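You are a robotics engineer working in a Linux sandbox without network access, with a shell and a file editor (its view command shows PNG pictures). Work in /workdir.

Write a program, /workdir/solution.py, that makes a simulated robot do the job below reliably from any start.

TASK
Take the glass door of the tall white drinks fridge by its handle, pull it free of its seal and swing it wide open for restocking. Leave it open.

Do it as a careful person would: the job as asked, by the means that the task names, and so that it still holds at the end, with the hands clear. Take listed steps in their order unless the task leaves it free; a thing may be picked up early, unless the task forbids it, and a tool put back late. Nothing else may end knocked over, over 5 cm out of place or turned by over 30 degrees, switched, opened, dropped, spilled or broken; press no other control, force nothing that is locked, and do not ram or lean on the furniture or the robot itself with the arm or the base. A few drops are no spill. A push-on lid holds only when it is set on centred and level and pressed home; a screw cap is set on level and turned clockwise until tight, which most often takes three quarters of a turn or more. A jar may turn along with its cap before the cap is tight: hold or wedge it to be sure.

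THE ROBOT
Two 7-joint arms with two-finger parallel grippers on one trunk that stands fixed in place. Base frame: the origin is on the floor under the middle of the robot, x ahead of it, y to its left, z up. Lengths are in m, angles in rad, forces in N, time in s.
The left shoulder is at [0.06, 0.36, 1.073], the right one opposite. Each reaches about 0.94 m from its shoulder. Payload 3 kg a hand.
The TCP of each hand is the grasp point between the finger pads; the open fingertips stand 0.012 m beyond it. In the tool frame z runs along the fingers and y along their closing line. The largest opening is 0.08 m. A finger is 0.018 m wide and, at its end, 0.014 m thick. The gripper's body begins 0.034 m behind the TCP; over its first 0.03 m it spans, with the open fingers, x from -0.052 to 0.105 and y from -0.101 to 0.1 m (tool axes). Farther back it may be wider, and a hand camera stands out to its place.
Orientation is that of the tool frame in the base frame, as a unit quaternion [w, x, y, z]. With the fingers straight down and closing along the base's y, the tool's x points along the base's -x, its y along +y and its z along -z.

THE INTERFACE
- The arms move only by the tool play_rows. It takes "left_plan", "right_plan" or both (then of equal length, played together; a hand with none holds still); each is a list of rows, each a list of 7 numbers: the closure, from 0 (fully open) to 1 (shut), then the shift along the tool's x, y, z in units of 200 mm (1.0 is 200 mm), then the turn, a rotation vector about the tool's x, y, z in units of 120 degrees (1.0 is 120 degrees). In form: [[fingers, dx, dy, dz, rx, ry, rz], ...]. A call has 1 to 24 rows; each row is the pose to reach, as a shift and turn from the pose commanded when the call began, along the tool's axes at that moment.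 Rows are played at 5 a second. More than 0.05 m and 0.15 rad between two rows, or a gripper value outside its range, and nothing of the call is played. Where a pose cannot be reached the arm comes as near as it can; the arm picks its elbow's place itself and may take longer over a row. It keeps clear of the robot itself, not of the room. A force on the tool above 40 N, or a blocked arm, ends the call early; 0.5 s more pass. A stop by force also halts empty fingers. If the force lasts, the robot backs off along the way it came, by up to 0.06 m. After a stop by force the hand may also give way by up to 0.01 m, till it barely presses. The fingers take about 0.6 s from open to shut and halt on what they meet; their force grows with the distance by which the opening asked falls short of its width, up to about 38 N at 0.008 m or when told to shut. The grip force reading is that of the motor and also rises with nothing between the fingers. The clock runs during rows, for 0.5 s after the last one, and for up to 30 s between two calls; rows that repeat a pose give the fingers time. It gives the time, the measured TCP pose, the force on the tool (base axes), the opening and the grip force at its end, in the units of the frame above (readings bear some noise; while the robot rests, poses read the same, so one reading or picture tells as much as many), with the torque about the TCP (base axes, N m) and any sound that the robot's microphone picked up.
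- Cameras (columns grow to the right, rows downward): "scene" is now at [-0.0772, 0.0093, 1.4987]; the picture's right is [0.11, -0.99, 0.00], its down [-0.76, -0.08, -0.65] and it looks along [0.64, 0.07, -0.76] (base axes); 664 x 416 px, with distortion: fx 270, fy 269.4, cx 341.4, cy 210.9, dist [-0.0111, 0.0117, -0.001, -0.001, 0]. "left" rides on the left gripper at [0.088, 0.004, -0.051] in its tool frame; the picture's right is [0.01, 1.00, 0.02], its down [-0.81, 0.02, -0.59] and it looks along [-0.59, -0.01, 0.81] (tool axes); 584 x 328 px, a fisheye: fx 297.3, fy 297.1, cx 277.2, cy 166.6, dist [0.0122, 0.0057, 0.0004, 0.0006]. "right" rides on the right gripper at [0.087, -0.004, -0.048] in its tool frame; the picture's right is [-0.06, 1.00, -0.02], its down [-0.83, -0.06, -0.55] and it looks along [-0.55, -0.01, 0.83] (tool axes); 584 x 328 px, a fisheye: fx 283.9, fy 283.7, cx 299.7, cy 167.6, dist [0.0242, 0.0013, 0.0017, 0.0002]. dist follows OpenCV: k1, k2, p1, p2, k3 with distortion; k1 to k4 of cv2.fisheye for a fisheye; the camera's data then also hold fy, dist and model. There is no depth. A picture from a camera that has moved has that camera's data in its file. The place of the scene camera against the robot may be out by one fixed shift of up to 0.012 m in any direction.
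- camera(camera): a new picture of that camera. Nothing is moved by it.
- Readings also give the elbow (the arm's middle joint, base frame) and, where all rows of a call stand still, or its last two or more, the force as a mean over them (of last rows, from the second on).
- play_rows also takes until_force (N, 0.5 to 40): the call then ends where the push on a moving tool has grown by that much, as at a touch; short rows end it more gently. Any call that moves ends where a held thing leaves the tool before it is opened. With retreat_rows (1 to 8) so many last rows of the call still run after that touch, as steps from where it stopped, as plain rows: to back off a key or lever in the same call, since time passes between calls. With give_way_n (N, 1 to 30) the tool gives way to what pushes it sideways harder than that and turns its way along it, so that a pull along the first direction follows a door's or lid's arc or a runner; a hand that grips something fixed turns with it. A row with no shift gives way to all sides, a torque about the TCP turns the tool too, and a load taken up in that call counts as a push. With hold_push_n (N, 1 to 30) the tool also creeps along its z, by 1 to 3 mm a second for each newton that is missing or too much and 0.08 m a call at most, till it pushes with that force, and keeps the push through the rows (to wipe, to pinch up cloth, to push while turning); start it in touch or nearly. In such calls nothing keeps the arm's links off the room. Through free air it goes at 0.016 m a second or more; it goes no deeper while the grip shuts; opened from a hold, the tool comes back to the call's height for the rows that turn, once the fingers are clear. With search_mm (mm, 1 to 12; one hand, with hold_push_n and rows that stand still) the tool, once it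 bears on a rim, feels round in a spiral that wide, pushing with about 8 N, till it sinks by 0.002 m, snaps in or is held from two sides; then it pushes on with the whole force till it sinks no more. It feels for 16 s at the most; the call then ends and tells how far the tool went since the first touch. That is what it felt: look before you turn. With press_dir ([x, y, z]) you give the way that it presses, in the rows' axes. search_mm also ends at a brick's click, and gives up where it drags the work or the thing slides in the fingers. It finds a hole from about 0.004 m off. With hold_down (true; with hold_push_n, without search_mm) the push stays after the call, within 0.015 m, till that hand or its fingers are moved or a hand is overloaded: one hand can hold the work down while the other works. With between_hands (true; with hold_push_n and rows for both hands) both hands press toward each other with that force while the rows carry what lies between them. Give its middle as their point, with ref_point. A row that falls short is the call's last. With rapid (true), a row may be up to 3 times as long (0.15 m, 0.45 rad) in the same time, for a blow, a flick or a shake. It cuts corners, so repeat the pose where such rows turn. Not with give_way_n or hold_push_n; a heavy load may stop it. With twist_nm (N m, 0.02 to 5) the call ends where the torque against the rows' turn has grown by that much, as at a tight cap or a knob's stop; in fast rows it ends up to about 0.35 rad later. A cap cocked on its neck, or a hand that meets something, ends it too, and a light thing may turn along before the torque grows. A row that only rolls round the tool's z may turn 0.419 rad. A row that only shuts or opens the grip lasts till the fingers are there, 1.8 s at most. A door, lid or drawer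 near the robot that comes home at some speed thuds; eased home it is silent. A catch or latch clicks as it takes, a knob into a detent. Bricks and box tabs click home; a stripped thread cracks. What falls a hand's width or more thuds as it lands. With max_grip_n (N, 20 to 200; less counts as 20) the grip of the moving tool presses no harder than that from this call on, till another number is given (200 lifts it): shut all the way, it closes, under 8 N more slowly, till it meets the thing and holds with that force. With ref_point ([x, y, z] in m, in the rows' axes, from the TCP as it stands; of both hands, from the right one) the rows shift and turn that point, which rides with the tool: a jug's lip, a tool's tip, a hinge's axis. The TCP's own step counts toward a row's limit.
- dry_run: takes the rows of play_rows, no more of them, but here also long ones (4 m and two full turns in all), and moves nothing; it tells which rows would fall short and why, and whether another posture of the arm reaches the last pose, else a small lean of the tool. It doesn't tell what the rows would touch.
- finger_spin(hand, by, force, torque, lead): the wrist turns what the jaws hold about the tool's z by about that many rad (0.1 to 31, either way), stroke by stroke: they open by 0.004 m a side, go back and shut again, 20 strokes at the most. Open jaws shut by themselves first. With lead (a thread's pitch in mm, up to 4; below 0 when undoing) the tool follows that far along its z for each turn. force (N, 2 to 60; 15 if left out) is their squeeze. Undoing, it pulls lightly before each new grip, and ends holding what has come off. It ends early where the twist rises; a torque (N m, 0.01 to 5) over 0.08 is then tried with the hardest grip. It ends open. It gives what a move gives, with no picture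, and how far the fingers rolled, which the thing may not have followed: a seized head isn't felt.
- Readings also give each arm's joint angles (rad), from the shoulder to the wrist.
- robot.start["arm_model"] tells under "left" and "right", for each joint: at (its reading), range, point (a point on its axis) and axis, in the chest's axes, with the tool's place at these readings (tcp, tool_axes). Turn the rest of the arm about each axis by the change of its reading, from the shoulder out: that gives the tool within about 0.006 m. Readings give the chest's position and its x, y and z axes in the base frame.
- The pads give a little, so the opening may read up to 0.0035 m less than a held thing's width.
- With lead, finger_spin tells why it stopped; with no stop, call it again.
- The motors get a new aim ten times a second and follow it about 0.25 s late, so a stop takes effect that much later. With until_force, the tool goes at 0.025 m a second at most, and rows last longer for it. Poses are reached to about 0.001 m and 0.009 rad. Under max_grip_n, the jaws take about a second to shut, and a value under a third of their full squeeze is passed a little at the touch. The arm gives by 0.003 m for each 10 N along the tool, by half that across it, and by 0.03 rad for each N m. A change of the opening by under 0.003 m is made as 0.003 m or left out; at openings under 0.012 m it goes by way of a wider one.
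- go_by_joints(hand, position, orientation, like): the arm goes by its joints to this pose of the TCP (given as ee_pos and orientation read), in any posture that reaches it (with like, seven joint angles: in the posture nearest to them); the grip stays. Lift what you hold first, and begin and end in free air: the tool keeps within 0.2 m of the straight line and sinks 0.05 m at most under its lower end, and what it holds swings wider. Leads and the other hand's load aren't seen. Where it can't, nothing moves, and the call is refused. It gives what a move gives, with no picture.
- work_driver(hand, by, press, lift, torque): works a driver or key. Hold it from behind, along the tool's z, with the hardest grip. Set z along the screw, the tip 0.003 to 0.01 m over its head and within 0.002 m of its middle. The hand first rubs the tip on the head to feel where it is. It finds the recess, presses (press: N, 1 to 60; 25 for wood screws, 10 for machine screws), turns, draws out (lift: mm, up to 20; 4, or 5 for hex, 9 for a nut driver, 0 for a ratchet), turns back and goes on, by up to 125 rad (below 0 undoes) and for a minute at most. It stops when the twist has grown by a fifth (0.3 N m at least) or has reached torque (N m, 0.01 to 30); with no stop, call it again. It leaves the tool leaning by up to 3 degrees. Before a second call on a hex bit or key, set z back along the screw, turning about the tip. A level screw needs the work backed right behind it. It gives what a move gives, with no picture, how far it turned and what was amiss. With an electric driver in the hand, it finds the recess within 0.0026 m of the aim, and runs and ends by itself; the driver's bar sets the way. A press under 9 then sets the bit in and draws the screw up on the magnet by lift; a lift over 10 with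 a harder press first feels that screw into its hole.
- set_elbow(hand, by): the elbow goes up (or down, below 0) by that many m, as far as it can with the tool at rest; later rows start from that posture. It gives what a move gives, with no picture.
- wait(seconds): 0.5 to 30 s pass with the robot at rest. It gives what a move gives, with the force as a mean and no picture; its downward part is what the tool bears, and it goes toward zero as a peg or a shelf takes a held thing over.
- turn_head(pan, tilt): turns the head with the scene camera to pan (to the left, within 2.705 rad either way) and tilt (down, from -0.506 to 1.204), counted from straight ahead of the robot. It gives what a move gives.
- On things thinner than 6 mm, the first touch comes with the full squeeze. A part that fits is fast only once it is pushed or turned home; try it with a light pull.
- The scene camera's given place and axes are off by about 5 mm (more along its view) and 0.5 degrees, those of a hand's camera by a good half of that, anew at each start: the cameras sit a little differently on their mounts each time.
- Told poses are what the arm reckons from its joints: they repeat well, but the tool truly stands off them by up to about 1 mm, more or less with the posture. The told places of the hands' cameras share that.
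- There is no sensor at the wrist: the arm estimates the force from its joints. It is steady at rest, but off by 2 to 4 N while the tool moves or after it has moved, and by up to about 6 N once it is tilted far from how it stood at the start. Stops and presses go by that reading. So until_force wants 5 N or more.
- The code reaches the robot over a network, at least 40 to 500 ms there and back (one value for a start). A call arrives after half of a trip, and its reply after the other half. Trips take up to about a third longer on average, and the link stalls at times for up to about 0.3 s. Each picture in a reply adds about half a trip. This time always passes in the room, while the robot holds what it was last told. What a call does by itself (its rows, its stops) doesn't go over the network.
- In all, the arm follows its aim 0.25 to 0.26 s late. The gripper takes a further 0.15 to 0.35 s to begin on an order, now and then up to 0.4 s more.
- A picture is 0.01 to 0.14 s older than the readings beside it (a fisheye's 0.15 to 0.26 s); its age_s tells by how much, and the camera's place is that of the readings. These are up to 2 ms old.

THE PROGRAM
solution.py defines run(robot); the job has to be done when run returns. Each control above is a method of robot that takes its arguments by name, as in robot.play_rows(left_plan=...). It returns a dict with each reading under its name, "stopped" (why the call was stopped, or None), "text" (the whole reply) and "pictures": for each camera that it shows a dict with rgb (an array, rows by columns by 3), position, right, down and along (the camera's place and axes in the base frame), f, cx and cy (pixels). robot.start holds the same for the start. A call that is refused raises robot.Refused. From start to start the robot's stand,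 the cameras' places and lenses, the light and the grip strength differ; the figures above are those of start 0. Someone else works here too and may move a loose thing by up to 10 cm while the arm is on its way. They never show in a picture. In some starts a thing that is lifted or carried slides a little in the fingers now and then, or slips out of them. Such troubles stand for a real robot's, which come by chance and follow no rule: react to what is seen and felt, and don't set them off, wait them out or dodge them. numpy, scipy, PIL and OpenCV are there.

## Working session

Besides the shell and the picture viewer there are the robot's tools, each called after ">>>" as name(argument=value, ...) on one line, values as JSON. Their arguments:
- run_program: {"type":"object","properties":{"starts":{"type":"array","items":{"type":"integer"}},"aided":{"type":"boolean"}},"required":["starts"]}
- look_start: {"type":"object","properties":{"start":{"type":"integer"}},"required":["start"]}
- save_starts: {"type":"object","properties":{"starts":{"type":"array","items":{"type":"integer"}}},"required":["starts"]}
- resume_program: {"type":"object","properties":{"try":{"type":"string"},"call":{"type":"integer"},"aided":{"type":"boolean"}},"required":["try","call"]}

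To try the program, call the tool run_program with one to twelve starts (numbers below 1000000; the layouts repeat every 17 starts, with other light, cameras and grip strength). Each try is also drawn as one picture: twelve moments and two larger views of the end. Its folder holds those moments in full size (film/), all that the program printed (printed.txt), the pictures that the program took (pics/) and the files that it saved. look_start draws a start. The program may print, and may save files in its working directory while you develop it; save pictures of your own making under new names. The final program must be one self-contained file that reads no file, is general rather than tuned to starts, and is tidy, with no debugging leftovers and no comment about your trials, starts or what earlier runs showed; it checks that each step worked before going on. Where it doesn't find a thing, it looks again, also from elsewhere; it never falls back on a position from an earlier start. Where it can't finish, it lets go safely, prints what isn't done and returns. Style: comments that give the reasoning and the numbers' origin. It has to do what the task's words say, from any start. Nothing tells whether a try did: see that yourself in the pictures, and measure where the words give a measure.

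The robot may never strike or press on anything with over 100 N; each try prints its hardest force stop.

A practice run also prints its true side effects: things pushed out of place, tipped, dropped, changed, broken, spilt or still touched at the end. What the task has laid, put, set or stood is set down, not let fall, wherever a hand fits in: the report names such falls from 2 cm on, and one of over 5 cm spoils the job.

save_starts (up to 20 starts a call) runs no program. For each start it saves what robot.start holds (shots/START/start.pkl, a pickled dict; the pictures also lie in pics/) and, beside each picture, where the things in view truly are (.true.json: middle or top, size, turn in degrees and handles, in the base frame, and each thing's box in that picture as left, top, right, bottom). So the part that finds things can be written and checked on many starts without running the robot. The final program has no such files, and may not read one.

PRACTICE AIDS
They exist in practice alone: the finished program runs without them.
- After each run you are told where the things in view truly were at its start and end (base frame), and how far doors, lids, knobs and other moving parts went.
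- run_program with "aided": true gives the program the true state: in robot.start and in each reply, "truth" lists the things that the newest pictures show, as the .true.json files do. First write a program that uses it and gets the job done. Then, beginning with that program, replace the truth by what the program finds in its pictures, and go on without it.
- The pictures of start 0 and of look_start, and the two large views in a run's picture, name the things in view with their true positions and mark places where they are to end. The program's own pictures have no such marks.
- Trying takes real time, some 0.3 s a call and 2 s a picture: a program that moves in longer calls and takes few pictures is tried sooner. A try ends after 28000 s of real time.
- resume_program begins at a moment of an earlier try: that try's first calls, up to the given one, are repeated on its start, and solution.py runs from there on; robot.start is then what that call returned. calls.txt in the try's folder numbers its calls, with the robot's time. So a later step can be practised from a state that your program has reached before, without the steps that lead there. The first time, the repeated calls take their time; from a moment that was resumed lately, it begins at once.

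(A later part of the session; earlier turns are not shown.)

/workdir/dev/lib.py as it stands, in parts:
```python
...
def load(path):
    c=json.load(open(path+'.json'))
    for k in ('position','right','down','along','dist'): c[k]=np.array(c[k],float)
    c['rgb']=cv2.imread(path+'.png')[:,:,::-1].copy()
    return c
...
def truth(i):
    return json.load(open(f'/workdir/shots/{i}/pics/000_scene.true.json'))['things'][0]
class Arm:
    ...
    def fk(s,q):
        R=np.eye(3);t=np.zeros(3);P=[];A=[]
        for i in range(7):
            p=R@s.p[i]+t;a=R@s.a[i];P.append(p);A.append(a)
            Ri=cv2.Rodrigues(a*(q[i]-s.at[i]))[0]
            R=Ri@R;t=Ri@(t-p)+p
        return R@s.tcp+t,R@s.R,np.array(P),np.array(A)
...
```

View /workdir/pics/a.png

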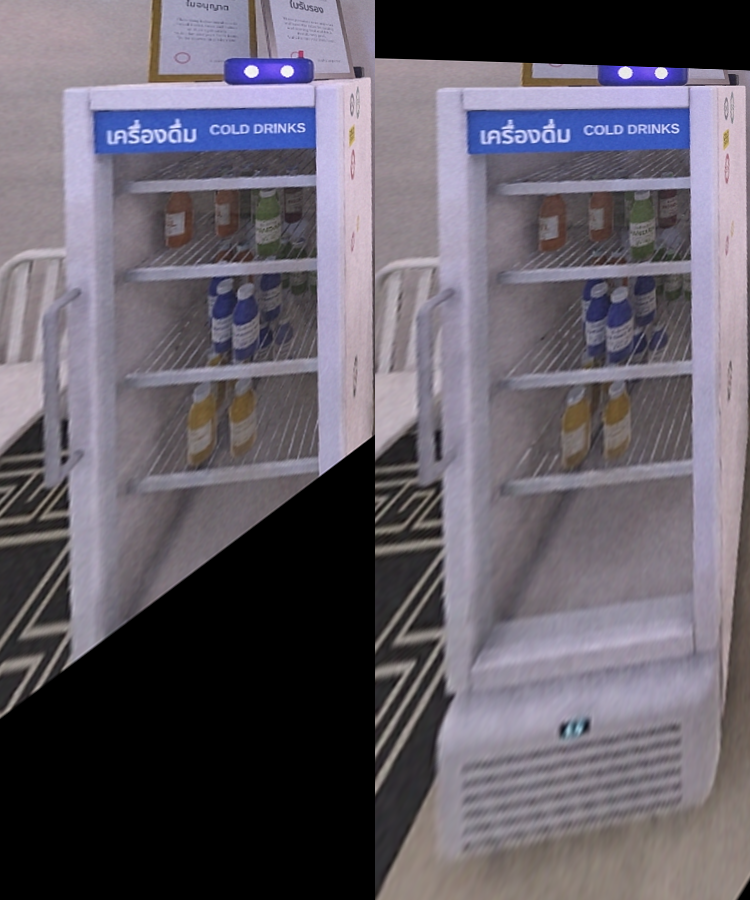

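```bash
cd /workdir/dev; cat > kin.py <<'E'
from lib import *
import itertools
d=pickle.load(open('../shots/0/start.pkl','rb'))
L=Arm(d['arm_model']['left']);Rr=Arm(d['arm_model']['right'])
def level(yaw,pitch=0):
    z=np.array([np.cos(yaw)*np.cos(pitch),np.sin(yaw)*np.cos(pitch),-np.sin(pitch)]);y=np.array([-np.sin(yaw),np.cos(yaw),0])
    return np.column_stack([np.cross(y,z),y,z])
def swivel(P):
    S,E,W=P[0],P[3],P[4];n=(W-S)/np.linalg.norm(W-S)
    l=np.cross([0,0,1],n);l/=np.linalg.norm(l);up=np.cross(n,l)
    return np.arctan2((E-S)@l,(E-S)@up)
def iks(A,p,R,sw,q):
    from scipy.optimize import least_squares
    def f(q):
        x,Rx,P,_=A.fk(q)
        return np.r_[x-p,0.3*cv2.Rodrigues(R@Rx.T)[0].ravel(),0.1*(swivel(P)-sw)]
    s=least_squares(f,q,method='lm',max_nfev=300)
    return s.x,np.linalg.norm(s.fun)
def seg(p,a,b):
    t=np.clip((p-a)@(b-a)/((b-a)@(b-a)),0,1);return np.linalg.norm(a+t*(b-a)-p)
if __name__=='__main__':
  np.set_printoptions(precision=2,suppress=True,linewidth=200)
  for i in (11,1,15):
    t=truth(i);P=np.array(t['pivot']);H=np.array(t['handles'][0]);h0=np.arctan2(*(H-P)[1::-1]);a=h0-np.radians(5.2)
    end=np.arccos((0.17-P[0])/0.522)-a
    for psi,phi,dz in [(10,15,0.08)]:
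      for sw in (0,25,50):
        print(i,psi,phi,dz,'sw',sw,np.degrees(end))
        q=np.array([0,0.3,0,2,-1.8,0.6,1.0])
        out=[]
        q=np.array([1.5,0,0,2.2,-0.8,1.5,0.0])
        for th in np.linspace(end,0,9):
            p=np.r_[P[:2]+0.497*np.array([np.cos(h0+th),np.sin(h0+th)]),H[2]+dz]
            q,e=iks(L,p,level(a+th-np.pi/2+np.radians(psi),np.radians(phi)),np.radians(sw),q)
            _,_,J,_=L.fk(q)
            print('  %3.0f'%np.degrees(th),q,'%.3f'%e,J[3],J[4],'mast %.2f'%seg(np.array([-0.163,0]),J[3][:2],J[4][:2]),'margin %.2f'%min((q-L.rng[:,0]).min(),(L.rng[:,1]-q).min()))
E
python3 kin.py
```

```text
11 10 15 0.08 sw 0 75.2022678645838
   75 [ 1.78  0.06 -0.    2.3  -0.75  1.9   2.62] 0.000 [0.04 0.26 1.38] [-0.03 -0.06  1.17] mast 0.14 margin -0.55
   66 [ 1.66 -0.14  0.    2.57 -0.98  1.71  2.54] 0.000 [0.06 0.32 1.4 ] [0.03 0.01 1.16] mast 0.19 margin -0.46
   56 [ 1.43 -0.31  0.    2.75 -1.28  1.47  2.45] 0.000 [0.06 0.38 1.4 ] [0.1  0.07 1.16] mast 0.27 margin -0.37
   47 [ 1.11 -0.36  0.    2.8  -1.65  1.16  2.41] 0.000 [0.04 0.39 1.4 ] [0.18 0.11 1.16] mast 0.36 margin -0.34
   38 [ 0.81 -0.26  0.    2.7  -2.05  0.87  2.5 ] 0.000 [0.06 0.36 1.4 ] [0.27 0.14 1.16] mast 0.41 margin -0.42
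   28 [ 0.63 -0.08  0.    2.47 -2.42  0.67  2.66] 0.000 [0.11 0.33 1.39] [0.37 0.14 1.17] mast 0.42 margin -0.58
   19 [ 0.55  0.13 -0.    2.19 -2.76  0.51  2.85] 0.000 [0.16 0.3  1.38] [0.45 0.12 1.18] mast 0.44 margin -0.77
    9 [ 0.53  0.35 -0.    1.86 -3.11  0.38  3.11] 0.000 [0.22 0.26 1.34] [0.53 0.08 1.18] mast 0.47 margin -1.04
    0 [ 0.57  0.59 -0.    1.49 -3.58  0.28  3.54] 0.000 [0.27 0.23 1.29] [0.58 0.03 1.17] mast 0.49 margin -1.46
11 10 15 0.08 sw 25 75.2022678645838
   75 [-206.93    0.43  208.79    2.26   -0.91    2.17    2.85] 0.000 [0.16 0.23 1.36] [-0.02 -0.07  1.18] mast 0.16 margin -205.93
   66 [-207.53    0.45  209.25    2.53   -1.15    2.05    2.7 ] 0.000 [0.18 0.3  1.37] [ 0.04 -0.    1.17] mast 0.20 margin -206.39
   56 [-208.06    0.53  209.55    2.73   -1.46    1.86    2.51] 0.000 [0.19 0.39 1.37] [0.1  0.07 1.16] mast 0.27 margin -206.69
   47 [-208.48    0.57  209.63    2.82   -1.81    1.55    2.36] 0.000 [0.17 0.45 1.37] [0.18 0.12 1.15] mast 0.36 margin -206.77
   38 [-208.65    0.51  209.49    2.74   -2.16    1.21    2.31] 0.000 [0.16 0.45 1.37] [0.27 0.15 1.15] mast 0.46 margin -206.63
   28 [-208.48    0.44  209.14    2.53   -2.44    0.93    2.33] 0.000 [0.18 0.43 1.37] [0.37 0.16 1.15] mast 0.53 margin -206.28
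   19 [-208.08    0.44  208.67    2.24   -2.67    0.68    2.39] 0.000 [0.23 0.4  1.35] [0.46 0.15 1.16] mast 0.56 margin -205.81
    9 [-207.68    0.55  208.27    1.88   -2.89    0.43    2.5 ] 0.000 [0.28 0.37 1.32] [0.55 0.13 1.16] mast 0.57 margin -205.41
    0 [-207.34    0.73  208.02    1.42   -3.26    0.17    2.81] 0.000 [0.32 0.31 1.26] [0.62 0.08 1.17] mast 0.57 margin -205.15
11 10 15 0.08 sw 50 75.2022678645838
   75 [-206.95    0.84  208.92    2.21   -1.01    2.48    3.08] 0.000 [0.25 0.19 1.28] [-0.01 -0.09  1.18] mast 0.18 margin -206.06
   66 [-207.32    0.86  209.14    2.5    -1.28    2.41    2.84] 0.000 [0.29 0.27 1.29] [ 0.04 -0.01  1.17] mast 0.21 margin -206.27
   56 [-207.74    0.91  209.3     2.73   -1.63    2.26    2.52] 0.000 [0.3  0.38 1.29] [0.1  0.07 1.16] mast 0.27 margin -206.44
   47 [-208.15    0.94  209.33    2.85   -2.02    1.93    2.24] 0.000 [0.28 0.48 1.29] [0.18 0.12 1.15] mast 0.36 margin -206.47
   38 [-208.38    0.91  209.23    2.78   -2.33    1.53    2.09] 0.000 [0.25 0.52 1.29] [0.27 0.16 1.14] mast 0.46 margin -206.37
   28 [-208.38    0.87  209.05    2.58   -2.54    1.18    2.03] 0.000 [0.25 0.52 1.29] [0.36 0.18 1.13] mast 0.55 margin -206.18
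   19 [-208.21    0.87  208.84    2.29   -2.68    0.86    2.  ] 0.000 [0.28 0.49 1.27] [0.46 0.18 1.13] mast 0.63 margin -205.97
    9 [-207.97    0.92  208.63    1.93   -2.77    0.55    1.97] 0.000 [0.32 0.45 1.25] [0.56 0.16 1.13] mast 0.66 margin -205.77
    0 [-207.66    1.03  208.44    1.45   -2.82    0.21    1.94] 0.000 [0.36 0.38 1.2 ] [0.65 0.13 1.12] mast 0.65 margin -205.58
1 10 15 0.08 sw 0 86.7205819834594
   87 [ 1.62  0.22 -0.    2.05 -0.56  2.07  2.71] 0.000 [0.05 0.21 1.36] [ 0.03 -0.13  1.18] mast 0.20 margin -0.63
   76 [ 1.55 -0.04  0.    2.42 -0.78  1.88  2.61] 0.000 [0.06 0.29 1.39] [ 0.07 -0.03  1.17] mast 0.23 margin -0.54
   65 [ 1.37 -0.29  0.    2.7  -1.07  1.65  2.49] 0.000 [0.06 0.37 1.4 ] [0.12 0.06 1.17] mast 0.29 margin -0.42
   54 [ 1.03 -0.45  0.    2.86 -1.46  1.32  2.39] 0.000 [0.03 0.41 1.39] [0.19 0.14 1.16] mast 0.38 margin -0.31
   43 [ 0.63 -0.39  0.    2.8  -1.93  0.93  2.44] 0.000 [0.02 0.39 1.4 ] [0.28 0.2  1.17] mast 0.42 margin -0.36
   33 [ 0.38 -0.18  0.    2.57 -2.39  0.67  2.64] 0.000 [0.08 0.35 1.4 ] [0.38 0.23 1.17] mast 0.43 margin -0.56
   22 [ 0.29  0.07 -0.    2.24 -2.79  0.5   2.88] 0.000 [0.16 0.33 1.38] [0.48 0.23 1.18] mast 0.46 margin -0.80
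   11 [ 0.28  0.33 -0.    1.87 -3.21  0.37  3.2 ] 0.000 [0.23 0.31 1.35] [0.58 0.21 1.19] mast 0.50 margin -1.12
    0 [ 0.32  0.6  -0.    1.48 -3.76  0.29  3.7 ] 0.000 [0.29 0.28 1.29] [0.65 0.16 1.17] mast 0.54 margin -1.62
1 10 15 0.08 sw 25 86.7205819834594
   87 [-209.89   -0.47  211.61    2.01   -0.69    2.28    2.99] 0.000 [0.16 0.2  1.34] [ 0.06 -0.15  1.18] mast 0.25 margin -208.75
   76 [-210.55   -0.42  212.17    2.37   -0.92    2.16    2.84] 0.000 [0.19 0.29 1.37] [ 0.08 -0.05  1.18] mast 0.25 margin -209.31
   65 [-211.23   -0.51  212.66    2.67   -1.23    2.01    2.63] 0.000 [0.19 0.39 1.37] [0.13 0.05 1.17] mast 0.30 margin -209.80
   54 [-211.79   -0.62  212.87    2.86   -1.63    1.72    2.4 ] 0.000 [0.15 0.48 1.36] [0.19 0.14 1.16] mast 0.38 margin -210.01
   43 [-212.15   -0.59  212.81    2.84   -2.05    1.29    2.29] 0.000 [0.11 0.49 1.37] [0.28 0.21 1.16] mast 0.48 margin -209.95
   33 [-212.08   -0.47  212.48    2.62   -2.41    0.94    2.32] 0.000 [0.13 0.47 1.37] [0.38 0.25 1.16] mast 0.55 margin -209.62
   22 [-211.62   -0.43  211.93    2.29   -2.69    0.66    2.4 ] 0.000 [0.19 0.45 1.36] [0.48 0.27 1.16] mast 0.58 margin -209.07
   11 [-211.1    -0.54  211.44    1.88   -2.96    0.39    2.55] 0.000 [0.26 0.42 1.32] [0.59 0.26 1.17] mast 0.60 margin -208.58
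    0 [-210.69   -0.74  211.15    1.37   -3.52    0.13    3.06] 0.000 [0.33 0.36 1.26] [0.68 0.21 1.19] mast 0.61 margin -208.29
1 10 15 0.08 sw 50 86.7205819834594
   87 [-210.06   -0.86  211.91    1.95   -0.78    2.52    3.28] 0.000 [0.25 0.18 1.27] [ 0.08 -0.16  1.18] mast 0.29 margin -209.05
   76 [-210.45   -0.84  212.17    2.32   -1.01    2.48    3.07] 0.000 [0.29 0.27 1.29] [ 0.1  -0.06  1.19] mast 0.27 margin -209.31
   65 [-210.91   -0.89  212.42    2.64   -1.36    2.39    2.74] 0.000 [0.3  0.38 1.29] [0.13 0.05 1.18] mast 0.30 margin -209.56
   54 [-211.42   -0.97  212.56    2.87   -1.82    2.12    2.34] 0.000 [0.26 0.51 1.28] [0.19 0.14 1.16] mast 0.38 margin -209.70
   43 [-211.83   -0.95  212.49    2.88   -2.23    1.64    2.1 ] 0.000 [0.19 0.57 1.28] [0.27 0.22 1.14] mast 0.48 margin -209.63
   33 [-211.88   -0.88  212.28    2.67   -2.51    1.2     2.02] 0.000 [0.18 0.57 1.29] [0.37 0.27 1.14] mast 0.59 margin -209.42
   22 [-211.69   -0.86  212.03    2.34   -2.68    0.84    1.99] 0.000 [0.22 0.55 1.28] [0.48 0.29 1.14] mast 0.66 margin -209.17
   11 [-211.38   -0.91  211.79    1.92   -2.79    0.5     1.98] 0.000 [0.29 0.52 1.25] [0.59 0.3  1.13] mast 0.68 margin -208.93
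    0 [-211.01   -1.05  211.56    1.36   -2.84    0.11    1.94] 0.000 [0.35 0.44 1.2 ] [0.7  0.28 1.13] mast 0.68 margin -208.70
15 10 15 0.08 sw 0 90.44462384319607
   90 [ 1.67  0.33 -0.    1.91 -0.64  2.06  2.64] 0.000 [0.04 0.18 1.34] [ 0.01 -0.17  1.17] mast 0.19 margin -0.56
   79 [ 1.58  0.07 -0.    2.3  -0.87  1.83  2.56] 0.000 [0.06 0.26 1.38] [ 0.06 -0.07  1.17] mast 0.22 margin -0.48
   68 [ 1.38 -0.15  0.    2.57 -1.17  1.57  2.47] 0.000 [0.07 0.33 1.4 ] [0.13 0.02 1.16] mast 0.29 margin -0.39
   57 [ 1.06 -0.25  0.    2.69 -1.56  1.23  2.41] 0.000 [0.06 0.36 1.4 ] [0.21 0.09 1.16] mast 0.37 margin -0.33
   45 [ 0.72 -0.17  0.    2.59 -2.    0.9   2.48] 0.000 [0.08 0.34 1.4 ] [0.32 0.13 1.16] mast 0.42 margin -0.40
   34 [ 0.52  0.04 -0.    2.33 -2.41  0.64  2.63] 0.000 [0.14 0.31 1.39] [0.43 0.15 1.17] mast 0.44 margin -0.56
   23 [ 0.44  0.29 -0.    1.95 -2.79  0.43  2.86] 0.000 [0.21 0.29 1.35] [0.53 0.14 1.18] mast 0.47 margin -0.78
   11 [ 0.45  0.59 -0.    1.48 -3.3   0.24  3.29] 0.000 [0.28 0.25 1.29] [0.62 0.09 1.18] mast 0.51 margin -1.21
    0 [ 0.51  0.95 -0.    0.97 -4.26  0.18  4.21] 0.000 [0.33 0.21 1.19] [0.66 0.02 1.14] mast 0.53 margin -2.13
15 10 15 0.08 sw 25 90.44462384319607
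   90 [-203.36   -0.53  205.16    1.87   -0.81    2.29    2.88] 0.000 [0.14 0.16 1.32] [ 0.02 -0.18  1.18] mast 0.24 margin -202.30
   79 [-203.98   -0.43  205.64    2.26   -1.04    2.13    2.75] 0.000 [0.18 0.25 1.36] [ 0.07 -0.08  1.17] mast 0.25 margin -202.78
   68 [-204.67   -0.45  206.12    2.55   -1.36    1.94    2.57] 0.000 [0.19 0.34 1.37] [0.13 0.01 1.17] mast 0.29 margin -203.26
   57 [-205.2    -0.5   206.32    2.7    -1.74    1.63    2.38] 0.000 [0.18 0.42 1.37] [0.21 0.09 1.16] mast 0.39 margin -203.46
   45 [-205.41   -0.46  206.18    2.63   -2.12    1.25    2.3 ] 0.000 [0.17 0.44 1.37] [0.31 0.14 1.15] mast 0.49 margin -203.32
   34 [-205.17   -0.43  205.74    2.38   -2.44    0.9     2.31] 0.000 [0.2  0.42 1.36] [0.42 0.17 1.15] mast 0.55 margin -202.88
   23 [-204.73   -0.51  205.23    2.01   -2.69    0.58    2.37] 0.000 [0.26 0.39 1.33] [0.54 0.18 1.16] mast 0.58 margin -202.37
   11 [-204.34   -0.72  204.89    1.48   -2.96    0.24    2.53] 0.000 [0.32 0.34 1.27] [0.65 0.15 1.17] mast 0.59 margin -202.03
    0 [-203.93   -1.02  204.72    0.9    -4.5     0.01    4.05] 0.000 [0.35 0.24 1.18] [0.67 0.02 1.15] mast 0.56 margin -201.86
15 10 15 0.08 sw 50 90.44462384319607
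   90 [-191.02   -0.88  192.97    1.81   -0.95    2.55    3.12] 0.000 [0.22 0.15 1.26] [ 0.04 -0.19  1.18] mast 0.27 margin -190.11
   79 [-191.44   -0.84  193.22    2.22   -1.18    2.46    2.91] 0.000 [0.27 0.23 1.28] [ 0.08 -0.09  1.18] mast 0.26 margin -190.36
   68 [-191.9    -0.86  193.44    2.54   -1.54    2.32    2.61] 0.000 [0.3  0.34 1.29] [0.13 0.01 1.17] mast 0.30 margin -190.58
   57 [-192.36   -0.9   193.53    2.72   -1.95    2.01    2.29] 0.000 [0.28 0.45 1.29] [0.21 0.09 1.15] mast 0.38 margin -190.67
   45 [-192.64   -0.88  193.44    2.67   -2.31    1.57    2.1 ] 0.000 [0.25 0.51 1.29] [0.31 0.15 1.14] mast 0.50 margin -190.58
   34 [-192.63   -0.86  193.23    2.43   -2.54    1.14    2.01] 0.000 [0.26 0.51 1.28] [0.42 0.19 1.13] mast 0.61 margin -190.37
   23 [-192.41   -0.89  192.99    2.06   -2.68    0.75    1.96] 0.000 [0.3  0.48 1.26] [0.54 0.2  1.13] mast 0.66 margin -190.13
   11 [-192.09   -1.01  192.76    1.54   -2.74    0.35    1.89] 0.000 [0.35 0.42 1.21] [0.65 0.18 1.12] mast 0.66 margin -189.90
    0 [-191.7    -1.32  192.55    0.89   -1.65   -0.07    0.7 ] 0.000 [0.38 0.31 1.1 ] [0.73 0.14 1.03] mast 0.63 margin -189.68
```

>>> save_starts(starts=[17,18,34,51,1000,500011])

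```text
shots/17: start.pkl, pics/000_scene.true.json, pics/000_right.true.json, pics/000_left.true.json
shots/18: start.pkl, pics/000_scene.true.json, pics/000_right.true.json, pics/000_left.true.json
shots/34: start.pkl, pics/000_scene.true.json, pics/000_right.true.json, pics/000_left.true.json
shots/51: start.pkl, pics/000_scene.true.json, pics/000_right.true.json, pics/000_left.true.json
shots/1000: start.pkl, pics/000_scene.true.json, pics/000_right.true.json, pics/000_left.true.json
shots/500011: start.pkl, pics/000_scene.true.json, pics/000_right.true.json, pics/000_left.true.json
```

```bash
cd /workdir/dev; python3 -c "
from lib import *
for i in [0,17,34,51,1,18,14,1000,500011,500011%17]:
    d=pickle.load(open(f'../shots/{i}/start.pkl','rb'));t=truth(i)
    print(i,t['pivot'],t['handles'],t['now'],d['left_ee_pos'],d['right_ee_pos'],d['head pan, tilt'],[(p['rgb'].shape,p['f'],p['model']) for p in d['pictures'].values()])
"
```

```text
0 [0.502, -0.288, -0.002] [[0.779, 0.125, 0.958]] 0.0 [0.5507, 0.4152, 1.1304] [0.4847, -0.0257, 1.1025] [0.106, 0.867] [((416, 664, 3), 270.0, 'radial'), ((328, 584, 3), 283.9, 'fisheye'), ((328, 584, 3), 297.3, 'fisheye')]
17 [0.502, -0.288, -0.002] [[0.779, 0.125, 0.958]] 0.0 [0.5223, 0.3861, 1.1611] [0.4812, -0.0623, 1.1411] [0.115, 0.915] [((416, 664, 3), 268.1, 'radial'), ((328, 584, 3), 278.5, 'fisheye'), ((328, 584, 3), 292.4, 'fisheye')]
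34 [0.502, -0.288, -0.009] [[0.779, 0.125, 0.951]] 0.0 [0.4397, 0.339, 1.1349] [0.4066, -0.0583, 1.0867] [-0.119, 0.81] [((416, 664, 3), 349.8, 'radial'), ((328, 584, 3), 268.4, 'fisheye'), ((328, 584, 3), 272.9, 'fisheye')]
51 [0.502, -0.288, 0.004] [[0.779, 0.125, 0.964]] 0.0 [0.4374, 0.4145, 1.1019] [0.4361, -0.5465, 1.1653] [-0.12, 0.967] [((416, 664, 3), 291.2, 'radial'), ((328, 584, 3), 301.3, 'fisheye'), ((328, 584, 3), 271.9, 'fisheye')]
1 [0.56, -0.297, 0.007] [[0.832, 0.119, 0.967]] 0.0 [0.4227, 0.3207, 1.116] [0.5699, -0.0591, 1.1603] [0.328, 0.845] [((416, 664, 3), 340.7, 'radial'), ((328, 584, 3), 289.4, 'fisheye'), ((328, 584, 3), 278.0, 'fisheye')]
18 [0.56, -0.297, 0.004] [[0.832, 0.119, 0.964]] 0.0 [0.4823, 0.44, 1.1922] [0.5922, -0.0996, 1.1643] [0.136, 0.677] [((416, 664, 3), 313.4, 'radial'), ((328, 584, 3), 284.4, 'fisheye'), ((328, 584, 3), 300.9, 'fisheye')]
14 [0.417, -0.408, -0.008] [[0.76, -0.048, 0.952]] 0.0 [0.585, 0.2862, 1.1664] [0.4633, -0.1445, 1.086] [0.244, 0.894] [((416, 664, 3), 276.7, 'radial'), ((328, 584, 3), 283.5, 'fisheye'), ((328, 584, 3), 288.9, 'fisheye')]
1000 [0.417, -0.408, -0.003] [[0.76, -0.048, 0.957]] 0.0 [0.5416, 0.2359, 1.1339] [0.4462, -0.1901, 1.1286] [-0.258, 0.841] [((416, 664, 3), 333.2, 'radial'), ((328, 584, 3), 283.5, 'fisheye'), ((328, 584, 3), 283.4, 'fisheye')]
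500011 [0.552, -0.315, -0.007] [[0.839, 0.091, 0.953]] 0.0 [0.5376, 0.3413, 1.143] [0.5124, -0.0543, 1.1217] [0.534, 0.874] [((416, 664, 3), 312.3, 'radial'), ((328, 584, 3), 283.5, 'fisheye'), ((328, 584, 3), 288.5, 'fisheye')]
7 [0.552, -0.315, 0.006] [[0.839, 0.091, 0.965]] 0.0 [0.4458, 0.2736, 1.1288] [0.4749, -0.0996, 1.1882] [0.281, 0.867] [((416, 664, 3), 313.4, 'radial'), ((328, 584, 3), 308.5, 'fisheye'), ((328, 584, 3), 308.0, 'fisheye')]
```

```bash
cd /workdir/dev; cat > kin2.py <<'E'
from kin import *
np.set_printoptions(precision=2,suppress=True,linewidth=200)
F=np.diag([-1,-1,1.])
for psi,phi,dz,sw in itertools.product((10,20),(0,8,15),(0.0,0.08),(55,75,95)):
    res=[]
    for i in (11,1,15,10):
        t=truth(i);P=np.array(t['pivot']);H=np.array(t['handles'][0]);h0=np.arctan2(*(H-P)[1::-1]);a=h0-np.radians(5.2)
        q=np.array([-0.8,1.0,1.5,2.4,-2.5,1.0,-1.2]);Q=[];E=0
        for th,back in [(25,0),(15,0),(7,0),(0,0),(0,0.06),(0,0.15)]:
            th=np.radians(th)
            R=level(a+th-np.pi/2+np.radians(psi),np.radians(phi))@F
            p=np.r_[P[:2]+0.497*np.array([np.cos(h0+th),np.sin(h0+th)]),H[2]+dz]-back*R[:,2]
            q,e=iks(L,p,R,np.radians(sw),q);Q.append(q);E=max(E,e)
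        Q=np.array(Q);M=np.minimum(Q-L.rng[:,0],L.rng[:,1]-Q)
        res.append('m%.2f j%d q4=%.2f q6=%.2f e%.3f'%(M.min(),M.min(0).argmin()+1,Q[3,3],Q[3,5],E))
    print(psi,phi,dz,sw,' | '.join(res))
E
python3 kin2.py
```

```text
10 0 0.0 55 m-0.69 j5 q4=1.58 q6=0.56 e0.000 | m-0.78 j5 q4=1.53 q6=0.49 e0.000 | m-1.10 j5 q4=0.94 q6=0.28 e0.000 | m-1.07 j5 q4=0.91 q6=0.28 e0.000
10 0 0.0 75 m-0.68 j5 q4=1.54 q6=0.46 e0.000 | m-0.76 j5 q4=1.48 q6=0.37 e0.000 | m-1.23 j5 q4=0.87 q6=0.15 e0.000 | m-1.21 j5 q4=0.84 q6=0.16 e0.000
10 0 0.0 95 m-0.62 j5 q4=1.50 q6=0.36 e0.000 | m-0.65 j5 q4=1.42 q6=0.26 e0.000 | m-1.38 j5 q4=0.80 q6=0.02 e0.000 | m-1.37 j5 q4=0.76 q6=0.04 e0.000
10 0 0.08 55 m-0.54 j5 q4=1.58 q6=0.47 e0.000 | m-0.64 j5 q4=1.52 q6=0.39 e0.000 | m-1.05 j5 q4=0.92 q6=0.16 e0.000 | m-1.00 j5 q4=0.89 q6=0.17 e0.000
10 0 0.08 75 m-0.47 j5 q4=1.55 q6=0.40 e0.000 | m-0.53 j5 q4=1.47 q6=0.30 e0.000 | m-1.09 j5 q4=0.82 q6=0.04 e0.000 | m-1.05 j5 q4=0.79 q6=0.05 e0.000
10 0 0.08 95 m-0.40 j5 q4=1.53 q6=0.36 e0.000 | m-0.37 j5 q4=1.45 q6=0.26 e0.000 | m-1.07 j5 q4=0.67 q6=-0.09 e0.000 | m-1.06 j5 q4=0.65 q6=-0.07 e0.000
10 8 0.0 55 m-0.47 j5 q4=1.52 q6=0.40 e0.000 | m-0.57 j5 q4=1.45 q6=0.32 e0.000 | m-1.16 j5 q4=0.79 q6=0.06 e0.000 | m-1.13 j5 q4=0.74 q6=0.06 e0.000
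10 8 0.0 75 m-0.36 j5 q4=1.50 q6=0.36 e0.000 | m-0.40 j5 q4=1.42 q6=0.26 e0.000 | m-1.26 j5 q4=0.67 q6=-0.07 e0.000 | m-1.27 j5 q4=0.62 q6=-0.06 e0.000
10 8 0.0 95 m-0.38 j5 q4=1.50 q6=0.36 e0.000 | m-0.36 j5 q4=1.42 q6=0.26 e0.000 | m-149.11 j7 q4=0.68 q6=-0.06 e0.000 | m-0.36 j5 q4=0.47 q6=-0.25 e0.106
10 8 0.08 55 m-0.27 j5 q4=1.51 q6=0.32 e0.000 | m-0.36 j5 q4=1.42 q6=0.22 e0.000 | m-1.25 j5 q4=0.75 q6=-0.06 e0.000 | m-1.19 j5 q4=0.69 q6=-0.06 e0.000
10 8 0.08 75 m-0.12 j5 q4=1.52 q6=0.34 e0.000 | m-0.11 j5 q4=1.44 q6=0.24 e0.000 | m-0.09 j5 q4=0.77 q6=-0.05 e0.000 | m-0.11 j5 q4=0.71 q6=-0.05 e0.000
10 8 0.08 95 m-0.19 j5 q4=1.55 q6=0.41 e0.000 | m-0.16 j5 q4=1.48 q6=0.32 e0.000 | m-0.16 j5 q4=0.88 q6=0.09 e0.000 | m-0.19 j5 q4=0.83 q6=0.08 e0.000
10 15 0.0 55 m-0.20 j5 q4=1.46 q6=0.28 e0.000 | m-0.26 j5 q4=1.37 q6=0.18 e0.000 | m-0.30 j5 q4=0.72 q6=-0.12 e0.000 | m-0.28 j5 q4=0.66 q6=-0.12 e0.000
10 15 0.0 75 m-0.09 j5 q4=1.49 q6=0.33 e0.000 | m-0.08 j5 q4=1.41 q6=0.23 e0.000 | m-0.06 j5 q4=0.79 q6=0.00 e0.000 | m-0.07 j5 q4=0.73 q6=-0.00 e0.000
10 15 0.0 95 m-0.20 j5 q4=1.53 q6=0.42 e0.000 | m-0.18 j5 q4=1.46 q6=0.34 e0.000 | m-0.16 j5 q4=0.87 q6=0.13 e0.000 | m-0.18 j5 q4=0.81 q6=0.12 e0.000
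10 15 0.08 55 m0.06 j5 q4=1.47 q6=0.24 e0.000 | m0.03 j5 q4=1.38 q6=0.13 e0.000 | m0.11 j5 q4=0.90 q6=-0.03 e0.000 | m0.09 j5 q4=0.85 q6=-0.03 e0.000
10 15 0.08 75 m0.10 j5 q4=1.53 q6=0.36 e0.000 | m0.11 j5 q4=1.47 q6=0.27 e0.000 | m0.12 j5 q4=0.94 q6=0.11 e0.000 | m0.10 j5 q4=0.90 q6=0.11 e0.000
10 15 0.08 95 m-0.01 j5 q4=1.59 q6=0.49 e0.000 | m0.02 j5 q4=1.53 q6=0.43 e0.000 | m0.01 j5 q4=0.99 q6=0.25 e0.000 | m-0.01 j5 q4=0.96 q6=0.24 e0.000
20 0 0.0 55 m-0.46 j5 q4=1.65 q6=0.75 e0.000 | m-0.51 j5 q4=1.60 q6=0.67 e0.000 | m-0.61 j5 q4=1.00 q6=0.39 e0.000 | m-0.60 j5 q4=0.97 q6=0.41 e0.000
20 0 0.0 75 m-0.53 j5 q4=1.63 q6=0.70 e0.000 | m-0.55 j5 q4=1.58 q6=0.60 e0.000 | m-0.68 j5 q4=0.96 q6=0.32 e0.000 | m-0.67 j5 q4=0.93 q6=0.34 e0.000
20 0 0.0 95 m-0.57 j5 q4=1.61 q6=0.63 e0.000 | m-0.56 j5 q4=1.55 q6=0.53 e0.000 | m-0.71 j5 q4=0.90 q6=0.24 e0.000 | m-0.74 j5 q4=0.88 q6=0.26 e0.000
20 0 0.08 55 m-0.30 j5 q4=1.66 q6=0.67 e0.000 | m-0.36 j5 q4=1.60 q6=0.58 e0.000 | m-0.45 j5 q4=0.99 q6=0.31 e0.000 | m-0.43 j5 q4=0.98 q6=0.33 e0.000
20 0 0.08 75 m-0.34 j5 q4=1.66 q6=0.66 e0.000 | m-0.36 j5 q4=1.59 q6=0.56 e0.000 | m-0.43 j5 q4=0.97 q6=0.27 e0.000 | m-0.44 j5 q4=0.95 q6=0.29 e0.000
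20 0 0.08 95 m-0.41 j5 q4=1.65 q6=0.64 e0.000 | m-0.39 j5 q4=1.58 q6=0.54 e0.000 | m-0.39 j5 q4=0.95 q6=0.24 e0.000 | m-0.42 j5 q4=0.93 q6=0.26 e0.000
20 8 0.0 55 m-0.24 j5 q4=1.61 q6=0.62 e0.000 | m-0.28 j5 q4=1.55 q6=0.53 e0.000 | m-0.32 j5 q4=0.86 q6=0.21 e0.000 | m-0.31 j5 q4=0.84 q6=0.22 e0.000
20 8 0.0 75 m-0.26 j5 q4=1.61 q6=0.63 e0.000 | m-0.27 j5 q4=1.55 q6=0.53 e0.000 | m-21.71 j7 q4=0.86 q6=0.21 e0.000 | m-0.28 j5 q4=0.83 q6=0.22 e0.000
20 8 0.0 95 m-0.37 j5 q4=1.62 q6=0.63 e0.000 | m-0.36 j5 q4=1.55 q6=0.53 e0.000 | m-0.34 j5 q4=0.87 q6=0.22 e0.000 | m-0.35 j5 q4=0.84 q6=0.22 e0.000
20 8 0.08 55 m-0.07 j5 q4=1.62 q6=0.56 e0.000 | m-0.11 j5 q4=1.55 q6=0.46 e0.000 | m-0.12 j5 q4=0.88 q6=0.16 e0.000 | m-0.12 j5 q4=0.87 q6=0.18 e0.000
20 8 0.08 75 m-0.08 j5 q4=1.64 q6=0.62 e0.000 | m-0.07 j5 q4=1.57 q6=0.52 e0.000 | m-0.06 j5 q4=0.94 q6=0.23 e0.000 | m-0.08 j5 q4=0.92 q6=0.25 e0.000
20 8 0.08 95 m-0.20 j5 q4=1.66 q6=0.67 e0.000 | m-0.18 j5 q4=1.60 q6=0.58 e0.000 | m-0.19 j5 q4=0.99 q6=0.30 e0.000 | m-0.21 j5 q4=0.97 q6=0.31 e0.000
20 15 0.0 55 m-0.03 j5 q4=1.57 q6=0.53 e0.000 | m-0.05 j5 q4=1.51 q6=0.43 e0.000 | m-0.03 j5 q4=0.80 q6=0.12 e0.000 | m-0.03 j5 q4=0.77 q6=0.14 e0.000
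20 15 0.0 75 m-0.05 j5 q4=1.60 q6=0.60 e0.000 | m-0.04 j5 q4=1.54 q6=0.50 e0.000 | m-0.02 j5 q4=0.89 q6=0.22 e0.000 | m-0.04 j5 q4=0.85 q6=0.22 e0.000
20 15 0.0 95 m-0.20 j5 q4=1.62 q6=0.66 e0.000 | m-0.19 j5 q4=1.57 q6=0.58 e0.000 | m-0.17 j5 q4=0.95 q6=0.31 e0.000 | m-0.19 j5 q4=0.91 q6=0.31 e0.000
20 15 0.08 55 m0.17 j5 q4=1.59 q6=0.50 e0.000 | m0.17 j5 q4=1.52 q6=0.40 e0.000 | m0.21 j5 q4=0.92 q6=0.17 e0.000 | m0.19 j5 q4=0.90 q6=0.18 e0.000
20 15 0.08 75 m0.12 j5 q4=1.63 q6=0.61 e0.000 | m0.13 j5 q4=1.57 q6=0.52 e0.000 | m0.14 j5 q4=1.00 q6=0.29 e0.000 | m0.12 j5 q4=0.97 q6=0.30 e0.000
20 15 0.08 95 m-0.03 j5 q4=1.67 q6=0.72 e0.000 | m-0.01 j5 q4=1.61 q6=0.64 e0.000 | m-0.02 j5 q4=1.05 q6=0.41 e0.000 | m-0.04 j5 q4=1.03 q6=0.41 e0.000
```

```bash
cd /workdir/dev; sed -i 's/itertools.product(.*):/itertools.product((8,15,22),(20,24),(0.07,0.09),(40,55,70)):/' kin2.py; python3 kin2.py; cat > kin3.py <<'E'
from kin import *
np.set_printoptions(precision=2,suppress=True,linewidth=200)
F=np.diag([-1,-1,1.])
psi,phi,dz=15,20,0.08
for i in (11,1,15):
    t=truth(i);P=np.array(t['pivot']);H=np.array(t['handles'][0]);h0=np.arctan2(*(H-P)[1::-1]);a=h0-np.radians(5.2)
    q=np.array([-0.8,1.0,1.5,2.4,-2.5,1.0,-1.2]);end=np.degrees(np.arccos((0.17-P[0])/0.522)-a)
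    for th,back,sw in [(0,0.2,55),(0,0.1,55),(0,0,55),(15,0,55),(30,0,45),(45,0,30),(60,0,15),(end,0,0),(end,0.05,0)]:
        R=level(a+np.radians(th)-np.pi/2+np.radians(psi),np.radians(phi))@F
        p=np.r_[P[:2]+0.497*np.array([np.cos(h0+np.radians(th)),np.sin(h0+np.radians(th))]),H[2]+dz]-back*R[:,2]
        q,e=iks(L,p,R,np.radians(sw),q);J=L.fk(q)[2]
        print(i,round(th),back,sw,q,p,J[3],J[4])
E
python3 kin3.py
```

```text
8 20 0.07 40 m0.02 j5 q4=1.37 q6=0.07 e0.000 | m-0.12 j5 q4=1.27 q6=-0.03 e0.000 | m-0.09 j5 q4=1.08 q6=-0.09 e0.000 | m-0.01 j5 q4=1.02 q6=-0.08 e0.000
8 20 0.07 55 m0.24 j5 q4=1.45 q6=0.18 e0.000 | m0.23 j5 q4=1.39 q6=0.10 e0.000 | m0.29 j5 q4=1.01 q6=0.03 e0.000 | m0.28 j5 q4=0.96 q6=0.03 e0.000
8 20 0.07 70 m0.23 j5 q4=1.51 q6=0.31 e0.000 | m0.25 j5 q4=1.46 q6=0.24 e0.000 | m0.24 j5 q4=1.00 q6=0.15 e0.000 | m0.23 j5 q4=0.96 q6=0.14 e0.000
8 20 0.09 40 m0.12 j5 q4=1.38 q6=0.06 e0.000 | m0.01 j5 q4=1.30 q6=-0.03 e0.000 | m0.31 j5 q4=1.10 q6=-0.07 e0.000 | m0.30 j5 q4=1.04 q6=-0.06 e0.000
8 20 0.09 55 m0.29 j5 q4=1.46 q6=0.19 e0.000 | m0.29 j5 q4=1.41 q6=0.11 e0.000 | m0.33 j5 q4=1.03 q6=0.05 e0.000 | m0.32 j5 q4=0.99 q6=0.06 e0.000
8 20 0.09 70 m0.28 j5 q4=1.52 q6=0.32 e0.000 | m0.30 j5 q4=1.47 q6=0.25 e0.000 | m0.29 j5 q4=1.02 q6=0.17 e0.000 | m0.27 j5 q4=0.98 q6=0.17 e0.000
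8 24 0.07 40 m0.35 j5 q4=1.41 q6=0.07 e0.000 | m0.33 j5 q4=1.37 q6=-0.01 e0.000 | m0.42 j5 q4=1.11 q6=-0.01 e0.000 | m0.42 j5 q4=1.06 q6=-0.00 e0.000
8 24 0.07 55 m0.37 j5 q4=1.48 q6=0.21 e0.000 | m0.38 j5 q4=1.44 q6=0.15 e0.000 | m0.40 j5 q4=1.04 q6=0.11 e0.000 | m0.39 j5 q4=1.01 q6=0.11 e0.000
8 24 0.07 70 m0.35 j5 q4=1.53 q6=0.36 e0.000 | m0.36 j5 q4=1.49 q6=0.30 e0.000 | m0.30 j2 q4=1.03 q6=0.23 e0.000 | m0.28 j2 q4=1.00 q6=0.23 e0.000
8 24 0.09 40 m0.41 j5 q4=1.43 q6=0.07 e0.000 | m0.40 j5 q4=1.40 q6=0.00 e0.000 | m0.48 j5 q4=1.12 q6=0.01 e0.000 | m0.47 j5 q4=1.08 q6=0.02 e0.000
8 24 0.09 55 m0.42 j5 q4=1.50 q6=0.22 e0.000 | m0.44 j5 q4=1.46 q6=0.16 e0.000 | m0.45 j5 q4=1.06 q6=0.14 e0.000 | m0.44 j2 q4=1.02 q6=0.14 e0.000
8 24 0.09 70 m0.40 j5 q4=1.54 q6=0.37 e0.000 | m0.41 j5 q4=1.50 q6=0.32 e0.000 | m0.33 j2 q4=1.04 q6=0.26 e0.000 | m0.31 j2 q4=1.01 q6=0.25 e0.000
15 20 0.07 40 m0.24 j5 q4=1.48 q6=0.24 e0.000 | m0.19 j5 q4=1.40 q6=0.15 e0.000 | m0.30 j5 q4=0.93 q6=0.01 e0.000 | m0.28 j5 q4=0.89 q6=0.02 e0.000
15 20 0.07 55 m0.28 j5 q4=1.53 q6=0.36 e0.000 | m0.29 j5 q4=1.46 q6=0.27 e0.000 | m0.32 j5 q4=0.95 q6=0.12 e0.000 | m0.31 j5 q4=0.92 q6=0.12 e0.000
15 20 0.07 70 m0.24 j5 q4=1.57 q6=0.47 e0.000 | m0.25 j5 q4=1.52 q6=0.39 e0.000 | m0.26 j5 q4=0.99 q6=0.23 e0.000 | m0.25 j5 q4=0.95 q6=0.23 e0.000
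15 20 0.09 40 m0.31 j5 q4=1.48 q6=0.23 e0.000 | m0.28 j5 q4=1.40 q6=0.14 e0.000 | m0.39 j5 q4=0.96 q6=0.03 e0.000 | m0.39 j5 q4=0.92 q6=0.04 e0.000
15 20 0.09 55 m0.33 j5 q4=1.53 q6=0.35 e0.000 | m0.34 j5 q4=1.47 q6=0.27 e0.000 | m0.37 j5 q4=0.98 q6=0.14 e0.000 | m0.36 j5 q4=0.94 q6=0.14 e0.000
15 20 0.09 70 m0.29 j5 q4=1.58 q6=0.48 e0.000 | m0.30 j5 q4=1.52 q6=0.40 e0.000 | m0.31 j5 q4=1.00 q6=0.25 e0.000 | m0.29 j5 q4=0.98 q6=0.25 e0.000
15 24 0.07 40 m0.42 j5 q4=1.48 q6=0.23 e0.000 | m0.42 j5 q4=1.42 q6=0.14 e0.000 | m0.49 j5 q4=1.00 q6=0.07 e0.000 | m0.48 j5 q4=0.97 q6=0.08 e0.000
15 24 0.07 55 m0.41 j5 q4=1.54 q6=0.36 e0.000 | m0.41 j5 q4=1.48 q6=0.29 e0.000 | m0.44 j2 q4=1.00 q6=0.19 e0.000 | m0.42 j2 q4=0.97 q6=0.19 e0.000
15 24 0.07 70 m0.35 j5 q4=1.58 q6=0.50 e0.000 | m0.36 j5 q4=1.53 q6=0.43 e0.000 | m0.32 j2 q4=1.02 q6=0.30 e0.000 | m0.30 j2 q4=0.99 q6=0.30 e0.000
15 24 0.09 40 m0.49 j5 q4=1.49 q6=0.23 e0.000 | m0.48 j5 q4=1.44 q6=0.15 e0.000 | m0.55 j5 q4=1.03 q6=0.09 e0.000 | m0.54 j5 q4=0.99 q6=0.10 e0.000
15 24 0.09 55 m0.46 j5 q4=1.54 q6=0.37 e0.000 | m0.46 j5 q4=1.49 q6=0.29 e0.000 | m0.47 j2 q4=1.02 q6=0.21 e0.000 | m0.45 j2 q4=0.99 q6=0.21 e0.000
15 24 0.09 70 m0.40 j5 q4=1.58 q6=0.51 e0.000 | m0.41 j5 q4=1.53 q6=0.44 e0.000 | m0.34 j2 q4=1.04 q6=0.32 e0.000 | m0.33 j2 q4=1.01 q6=0.32 e0.000
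22 20 0.07 40 m0.35 j5 q4=1.55 q6=0.41 e0.000 | m0.33 j5 q4=1.49 q6=0.32 e0.000 | m0.40 j5 q4=0.94 q6=0.15 e0.000 | m0.39 j5 q4=0.92 q6=0.16 e0.000
22 20 0.07 55 m0.32 j5 q4=1.59 q6=0.53 e0.000 | m0.33 j5 q4=1.53 q6=0.44 e0.000 | m0.36 j5 q4=0.99 q6=0.25 e0.000 | m0.35 j5 q4=0.96 q6=0.26 e0.000
22 20 0.07 70 m0.26 j5 q4=1.63 q6=0.64 e0.000 | m0.27 j5 q4=1.57 q6=0.55 e0.000 | m0.28 j5 q4=1.03 q6=0.36 e0.000 | m0.27 j5 q4=1.01 q6=0.37 e0.000
22 20 0.09 40 m0.40 j5 q4=1.55 q6=0.40 e0.000 | m0.40 j5 q4=1.49 q6=0.31 e0.000 | m0.47 j5 q4=0.97 q6=0.16 e0.000 | m0.46 j5 q4=0.94 q6=0.17 e0.000
22 20 0.09 55 m0.37 j5 q4=1.59 q6=0.52 e0.000 | m0.37 j5 q4=1.54 q6=0.44 e0.000 | m0.40 j5 q4=1.00 q6=0.27 e0.000 | m0.39 j5 q4=0.98 q6=0.28 e0.000
22 20 0.09 70 m0.31 j5 q4=1.63 q6=0.64 e0.000 | m0.31 j5 q4=1.58 q6=0.56 e0.000 | m0.32 j5 q4=1.04 q6=0.37 e0.000 | m0.30 j5 q4=1.02 q6=0.38 e0.000
22 24 0.07 40 m0.49 j5 q4=1.54 q6=0.39 e0.000 | m0.49 j5 q4=1.49 q6=0.30 e0.000 | m0.55 j5 q4=0.99 q6=0.18 e0.000 | m0.54 j5 q4=0.97 q6=0.20 e0.000
22 24 0.07 55 m0.44 j5 q4=1.59 q6=0.52 e0.000 | m0.45 j5 q4=1.53 q6=0.44 e0.000 | m0.47 j2 q4=1.02 q6=0.30 e0.000 | m0.45 j2 q4=0.99 q6=0.31 e0.000
22 24 0.07 70 m0.37 j5 q4=1.62 q6=0.65 e0.000 | m0.37 j5 q4=1.57 q6=0.57 e0.000 | m0.34 j2 q4=1.05 q6=0.41 e0.000 | m0.33 j2 q4=1.02 q6=0.42 e0.000
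22 24 0.09 40 m0.54 j5 q4=1.55 q6=0.38 e0.000 | m0.55 j5 q4=1.49 q6=0.30 e0.000 | m0.60 j5 q4=1.01 q6=0.20 e0.000 | m0.58 j2 q4=0.98 q6=0.21 e0.000
22 24 0.09 55 m0.49 j5 q4=1.59 q6=0.52 e0.000 | m0.49 j5 q4=1.54 q6=0.45 e0.000 | m0.49 j2 q4=1.03 q6=0.31 e0.000 | m0.48 j2 q4=1.01 q6=0.32 e0.000
22 24 0.09 70 m0.41 j5 q4=1.62 q6=0.66 e0.000 | m0.42 j5 q4=1.57 q6=0.58 e0.000 | m0.36 j2 q4=1.06 q6=0.43 e0.000 | m0.35 j2 q4=1.04 q6=0.43 e0.000
11 0 0.2 55 [-1.07  0.92  1.65  2.26 -2.46  0.49 -1.51] [0.59 0.05 1.11] [0.25 0.54 1.27] [0.48 0.23 1.18]
11 0 0.1 55 [-0.71  0.97  1.4   1.94 -2.51  0.45 -1.5 ] [ 0.67 -0.01  1.07] [0.32 0.47 1.24] [0.56 0.17 1.15]
11 0 0 55 [-0.37  1.08  1.18  1.53 -2.48  0.36 -1.58] [ 0.74 -0.06  1.04] [0.36 0.4  1.19] [0.63 0.12 1.11]
11 15 0 55 [-0.78  0.96  1.46  2.16 -2.54  0.84 -1.33] [0.64 0.02 1.04] [0.31 0.49 1.25] [0.49 0.16 1.13]
11 30 0 45 [-1.03  0.78  1.78  2.58 -2.3   1.23 -1.09] [0.52 0.07 1.04] [0.24 0.5  1.31] [0.34 0.16 1.15]
11 45 0 30 [-1.07  0.62  2.18  2.76 -1.79  1.56 -0.84] [0.39 0.08 1.04] [0.19 0.46 1.36] [0.21 0.11 1.17]
11 60 0 15 [-0.82  0.36  2.36  2.63 -1.18  1.77 -0.6 ] [0.26 0.06 1.04] [0.14 0.36 1.39] [0.09 0.03 1.18]
11 75 0 0 [-1.39 -0.05  3.14  2.27 -0.67  1.87 -0.51] [0.14 0.01 1.04] [0.04 0.26 1.38] [-0.01 -0.07  1.18]
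11 75 0.05 0 [-1.33 -0.12  3.14  2.12 -0.63  1.96 -0.51] [ 0.11 -0.02  1.06] [0.03 0.24 1.38] [-0.05 -0.1   1.2 ]
1 0 0.2 55 [-1.3   0.92  1.62  2.19 -2.44  0.38 -1.56] [0.66 0.19 1.12] [0.21 0.58 1.27] [0.52 0.35 1.19]
1 0 0.1 55 [-0.94  0.97  1.37  1.87 -2.48  0.35 -1.56] [0.75 0.16 1.08] [0.29 0.53 1.24] [0.6  0.31 1.15]
1 0 0 55 [-0.59  1.1   1.16  1.47 -2.42  0.27 -1.67] [0.83 0.12 1.05] [0.35 0.46 1.19] [0.69 0.28 1.11]
1 15 0 55 [-1.03  0.96  1.45  2.12 -2.55  0.74 -1.36] [0.72 0.18 1.05] [0.27 0.55 1.25] [0.54 0.29 1.13]
1 30 0 45 [-1.35  0.78  1.78  2.57 -2.35  1.12 -1.12] [0.59 0.2  1.05] [0.18 0.55 1.31] [0.4  0.26 1.15]
1 45 0 30 [-1.5   0.66  2.26  2.81 -1.87  1.45 -0.9 ] [0.46 0.19 1.05] [0.13 0.51 1.36] [0.27 0.19 1.17]
1 60 0 15 [-1.31  0.45  2.55  2.73 -1.24  1.72 -0.66] [0.34 0.15 1.05] [0.12 0.42 1.39] [0.17 0.09 1.18]
1 87 0 0 [-1.56 -0.2   3.14  2.04 -0.48  2.04 -0.4 ] [ 0.16 -0.    1.05] [0.06 0.22 1.37] [ 0.05 -0.14  1.19]
1 87 0.05 0 [-1.52 -0.3   3.14  1.85 -0.46  2.13 -0.41] [ 0.14 -0.04  1.06] [0.05 0.19 1.35] [ 0.03 -0.18  1.21]
15 0 0.2 55 [-0.83  0.96  1.41  1.87 -2.37  0.29 -1.68] [0.7  0.06 1.11] [0.3  0.5  1.24] [0.59 0.25 1.17]
15 0 0.1 55 [-0.48  1.07  1.19  1.49 -2.29  0.23 -1.8 ] [0.78 0.01 1.08] [0.35 0.43 1.2 ] [0.66 0.2  1.13]
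15 0 0 55 [-0.11  1.3   1.02  0.96 -1.84  0.13 -2.28] [ 0.86 -0.04  1.04] [0.38 0.33 1.12] [0.72 0.13 1.06]
15 15 0 55 [-0.6   1.02  1.27  1.77 -2.51  0.61 -1.45] [0.76 0.04 1.04] [0.34 0.45 1.22] [0.6  0.18 1.12]
15 30 0 45 [-0.9   0.77  1.51  2.29 -2.4   1.01 -1.16] [0.63 0.08 1.04] [0.26 0.48 1.3 ] [0.46 0.18 1.15]
15 45 0 30 [-1.11  0.54  1.92  2.59 -2.    1.32 -0.92] [0.51 0.1  1.04] [0.19 0.45 1.36] [0.32 0.13 1.16]
15 60 0 15 [-1.11  0.34  2.31  2.61 -1.43  1.57 -0.73] [0.38 0.08 1.04] [0.14 0.38 1.39] [0.2  0.06 1.17]
15 90 0 0 [-1.51 -0.32  3.14  1.89 -0.56  2.04 -0.47] [ 0.15 -0.06  1.04] [0.05 0.18 1.35] [ 0.03 -0.17  1.19]
15 90 0.05 0 [-1.46 -0.42  3.14  1.69 -0.55  2.14 -0.49] [ 0.13 -0.1   1.06] [0.04 0.16 1.33] [-0.   -0.21  1.2 ]
```

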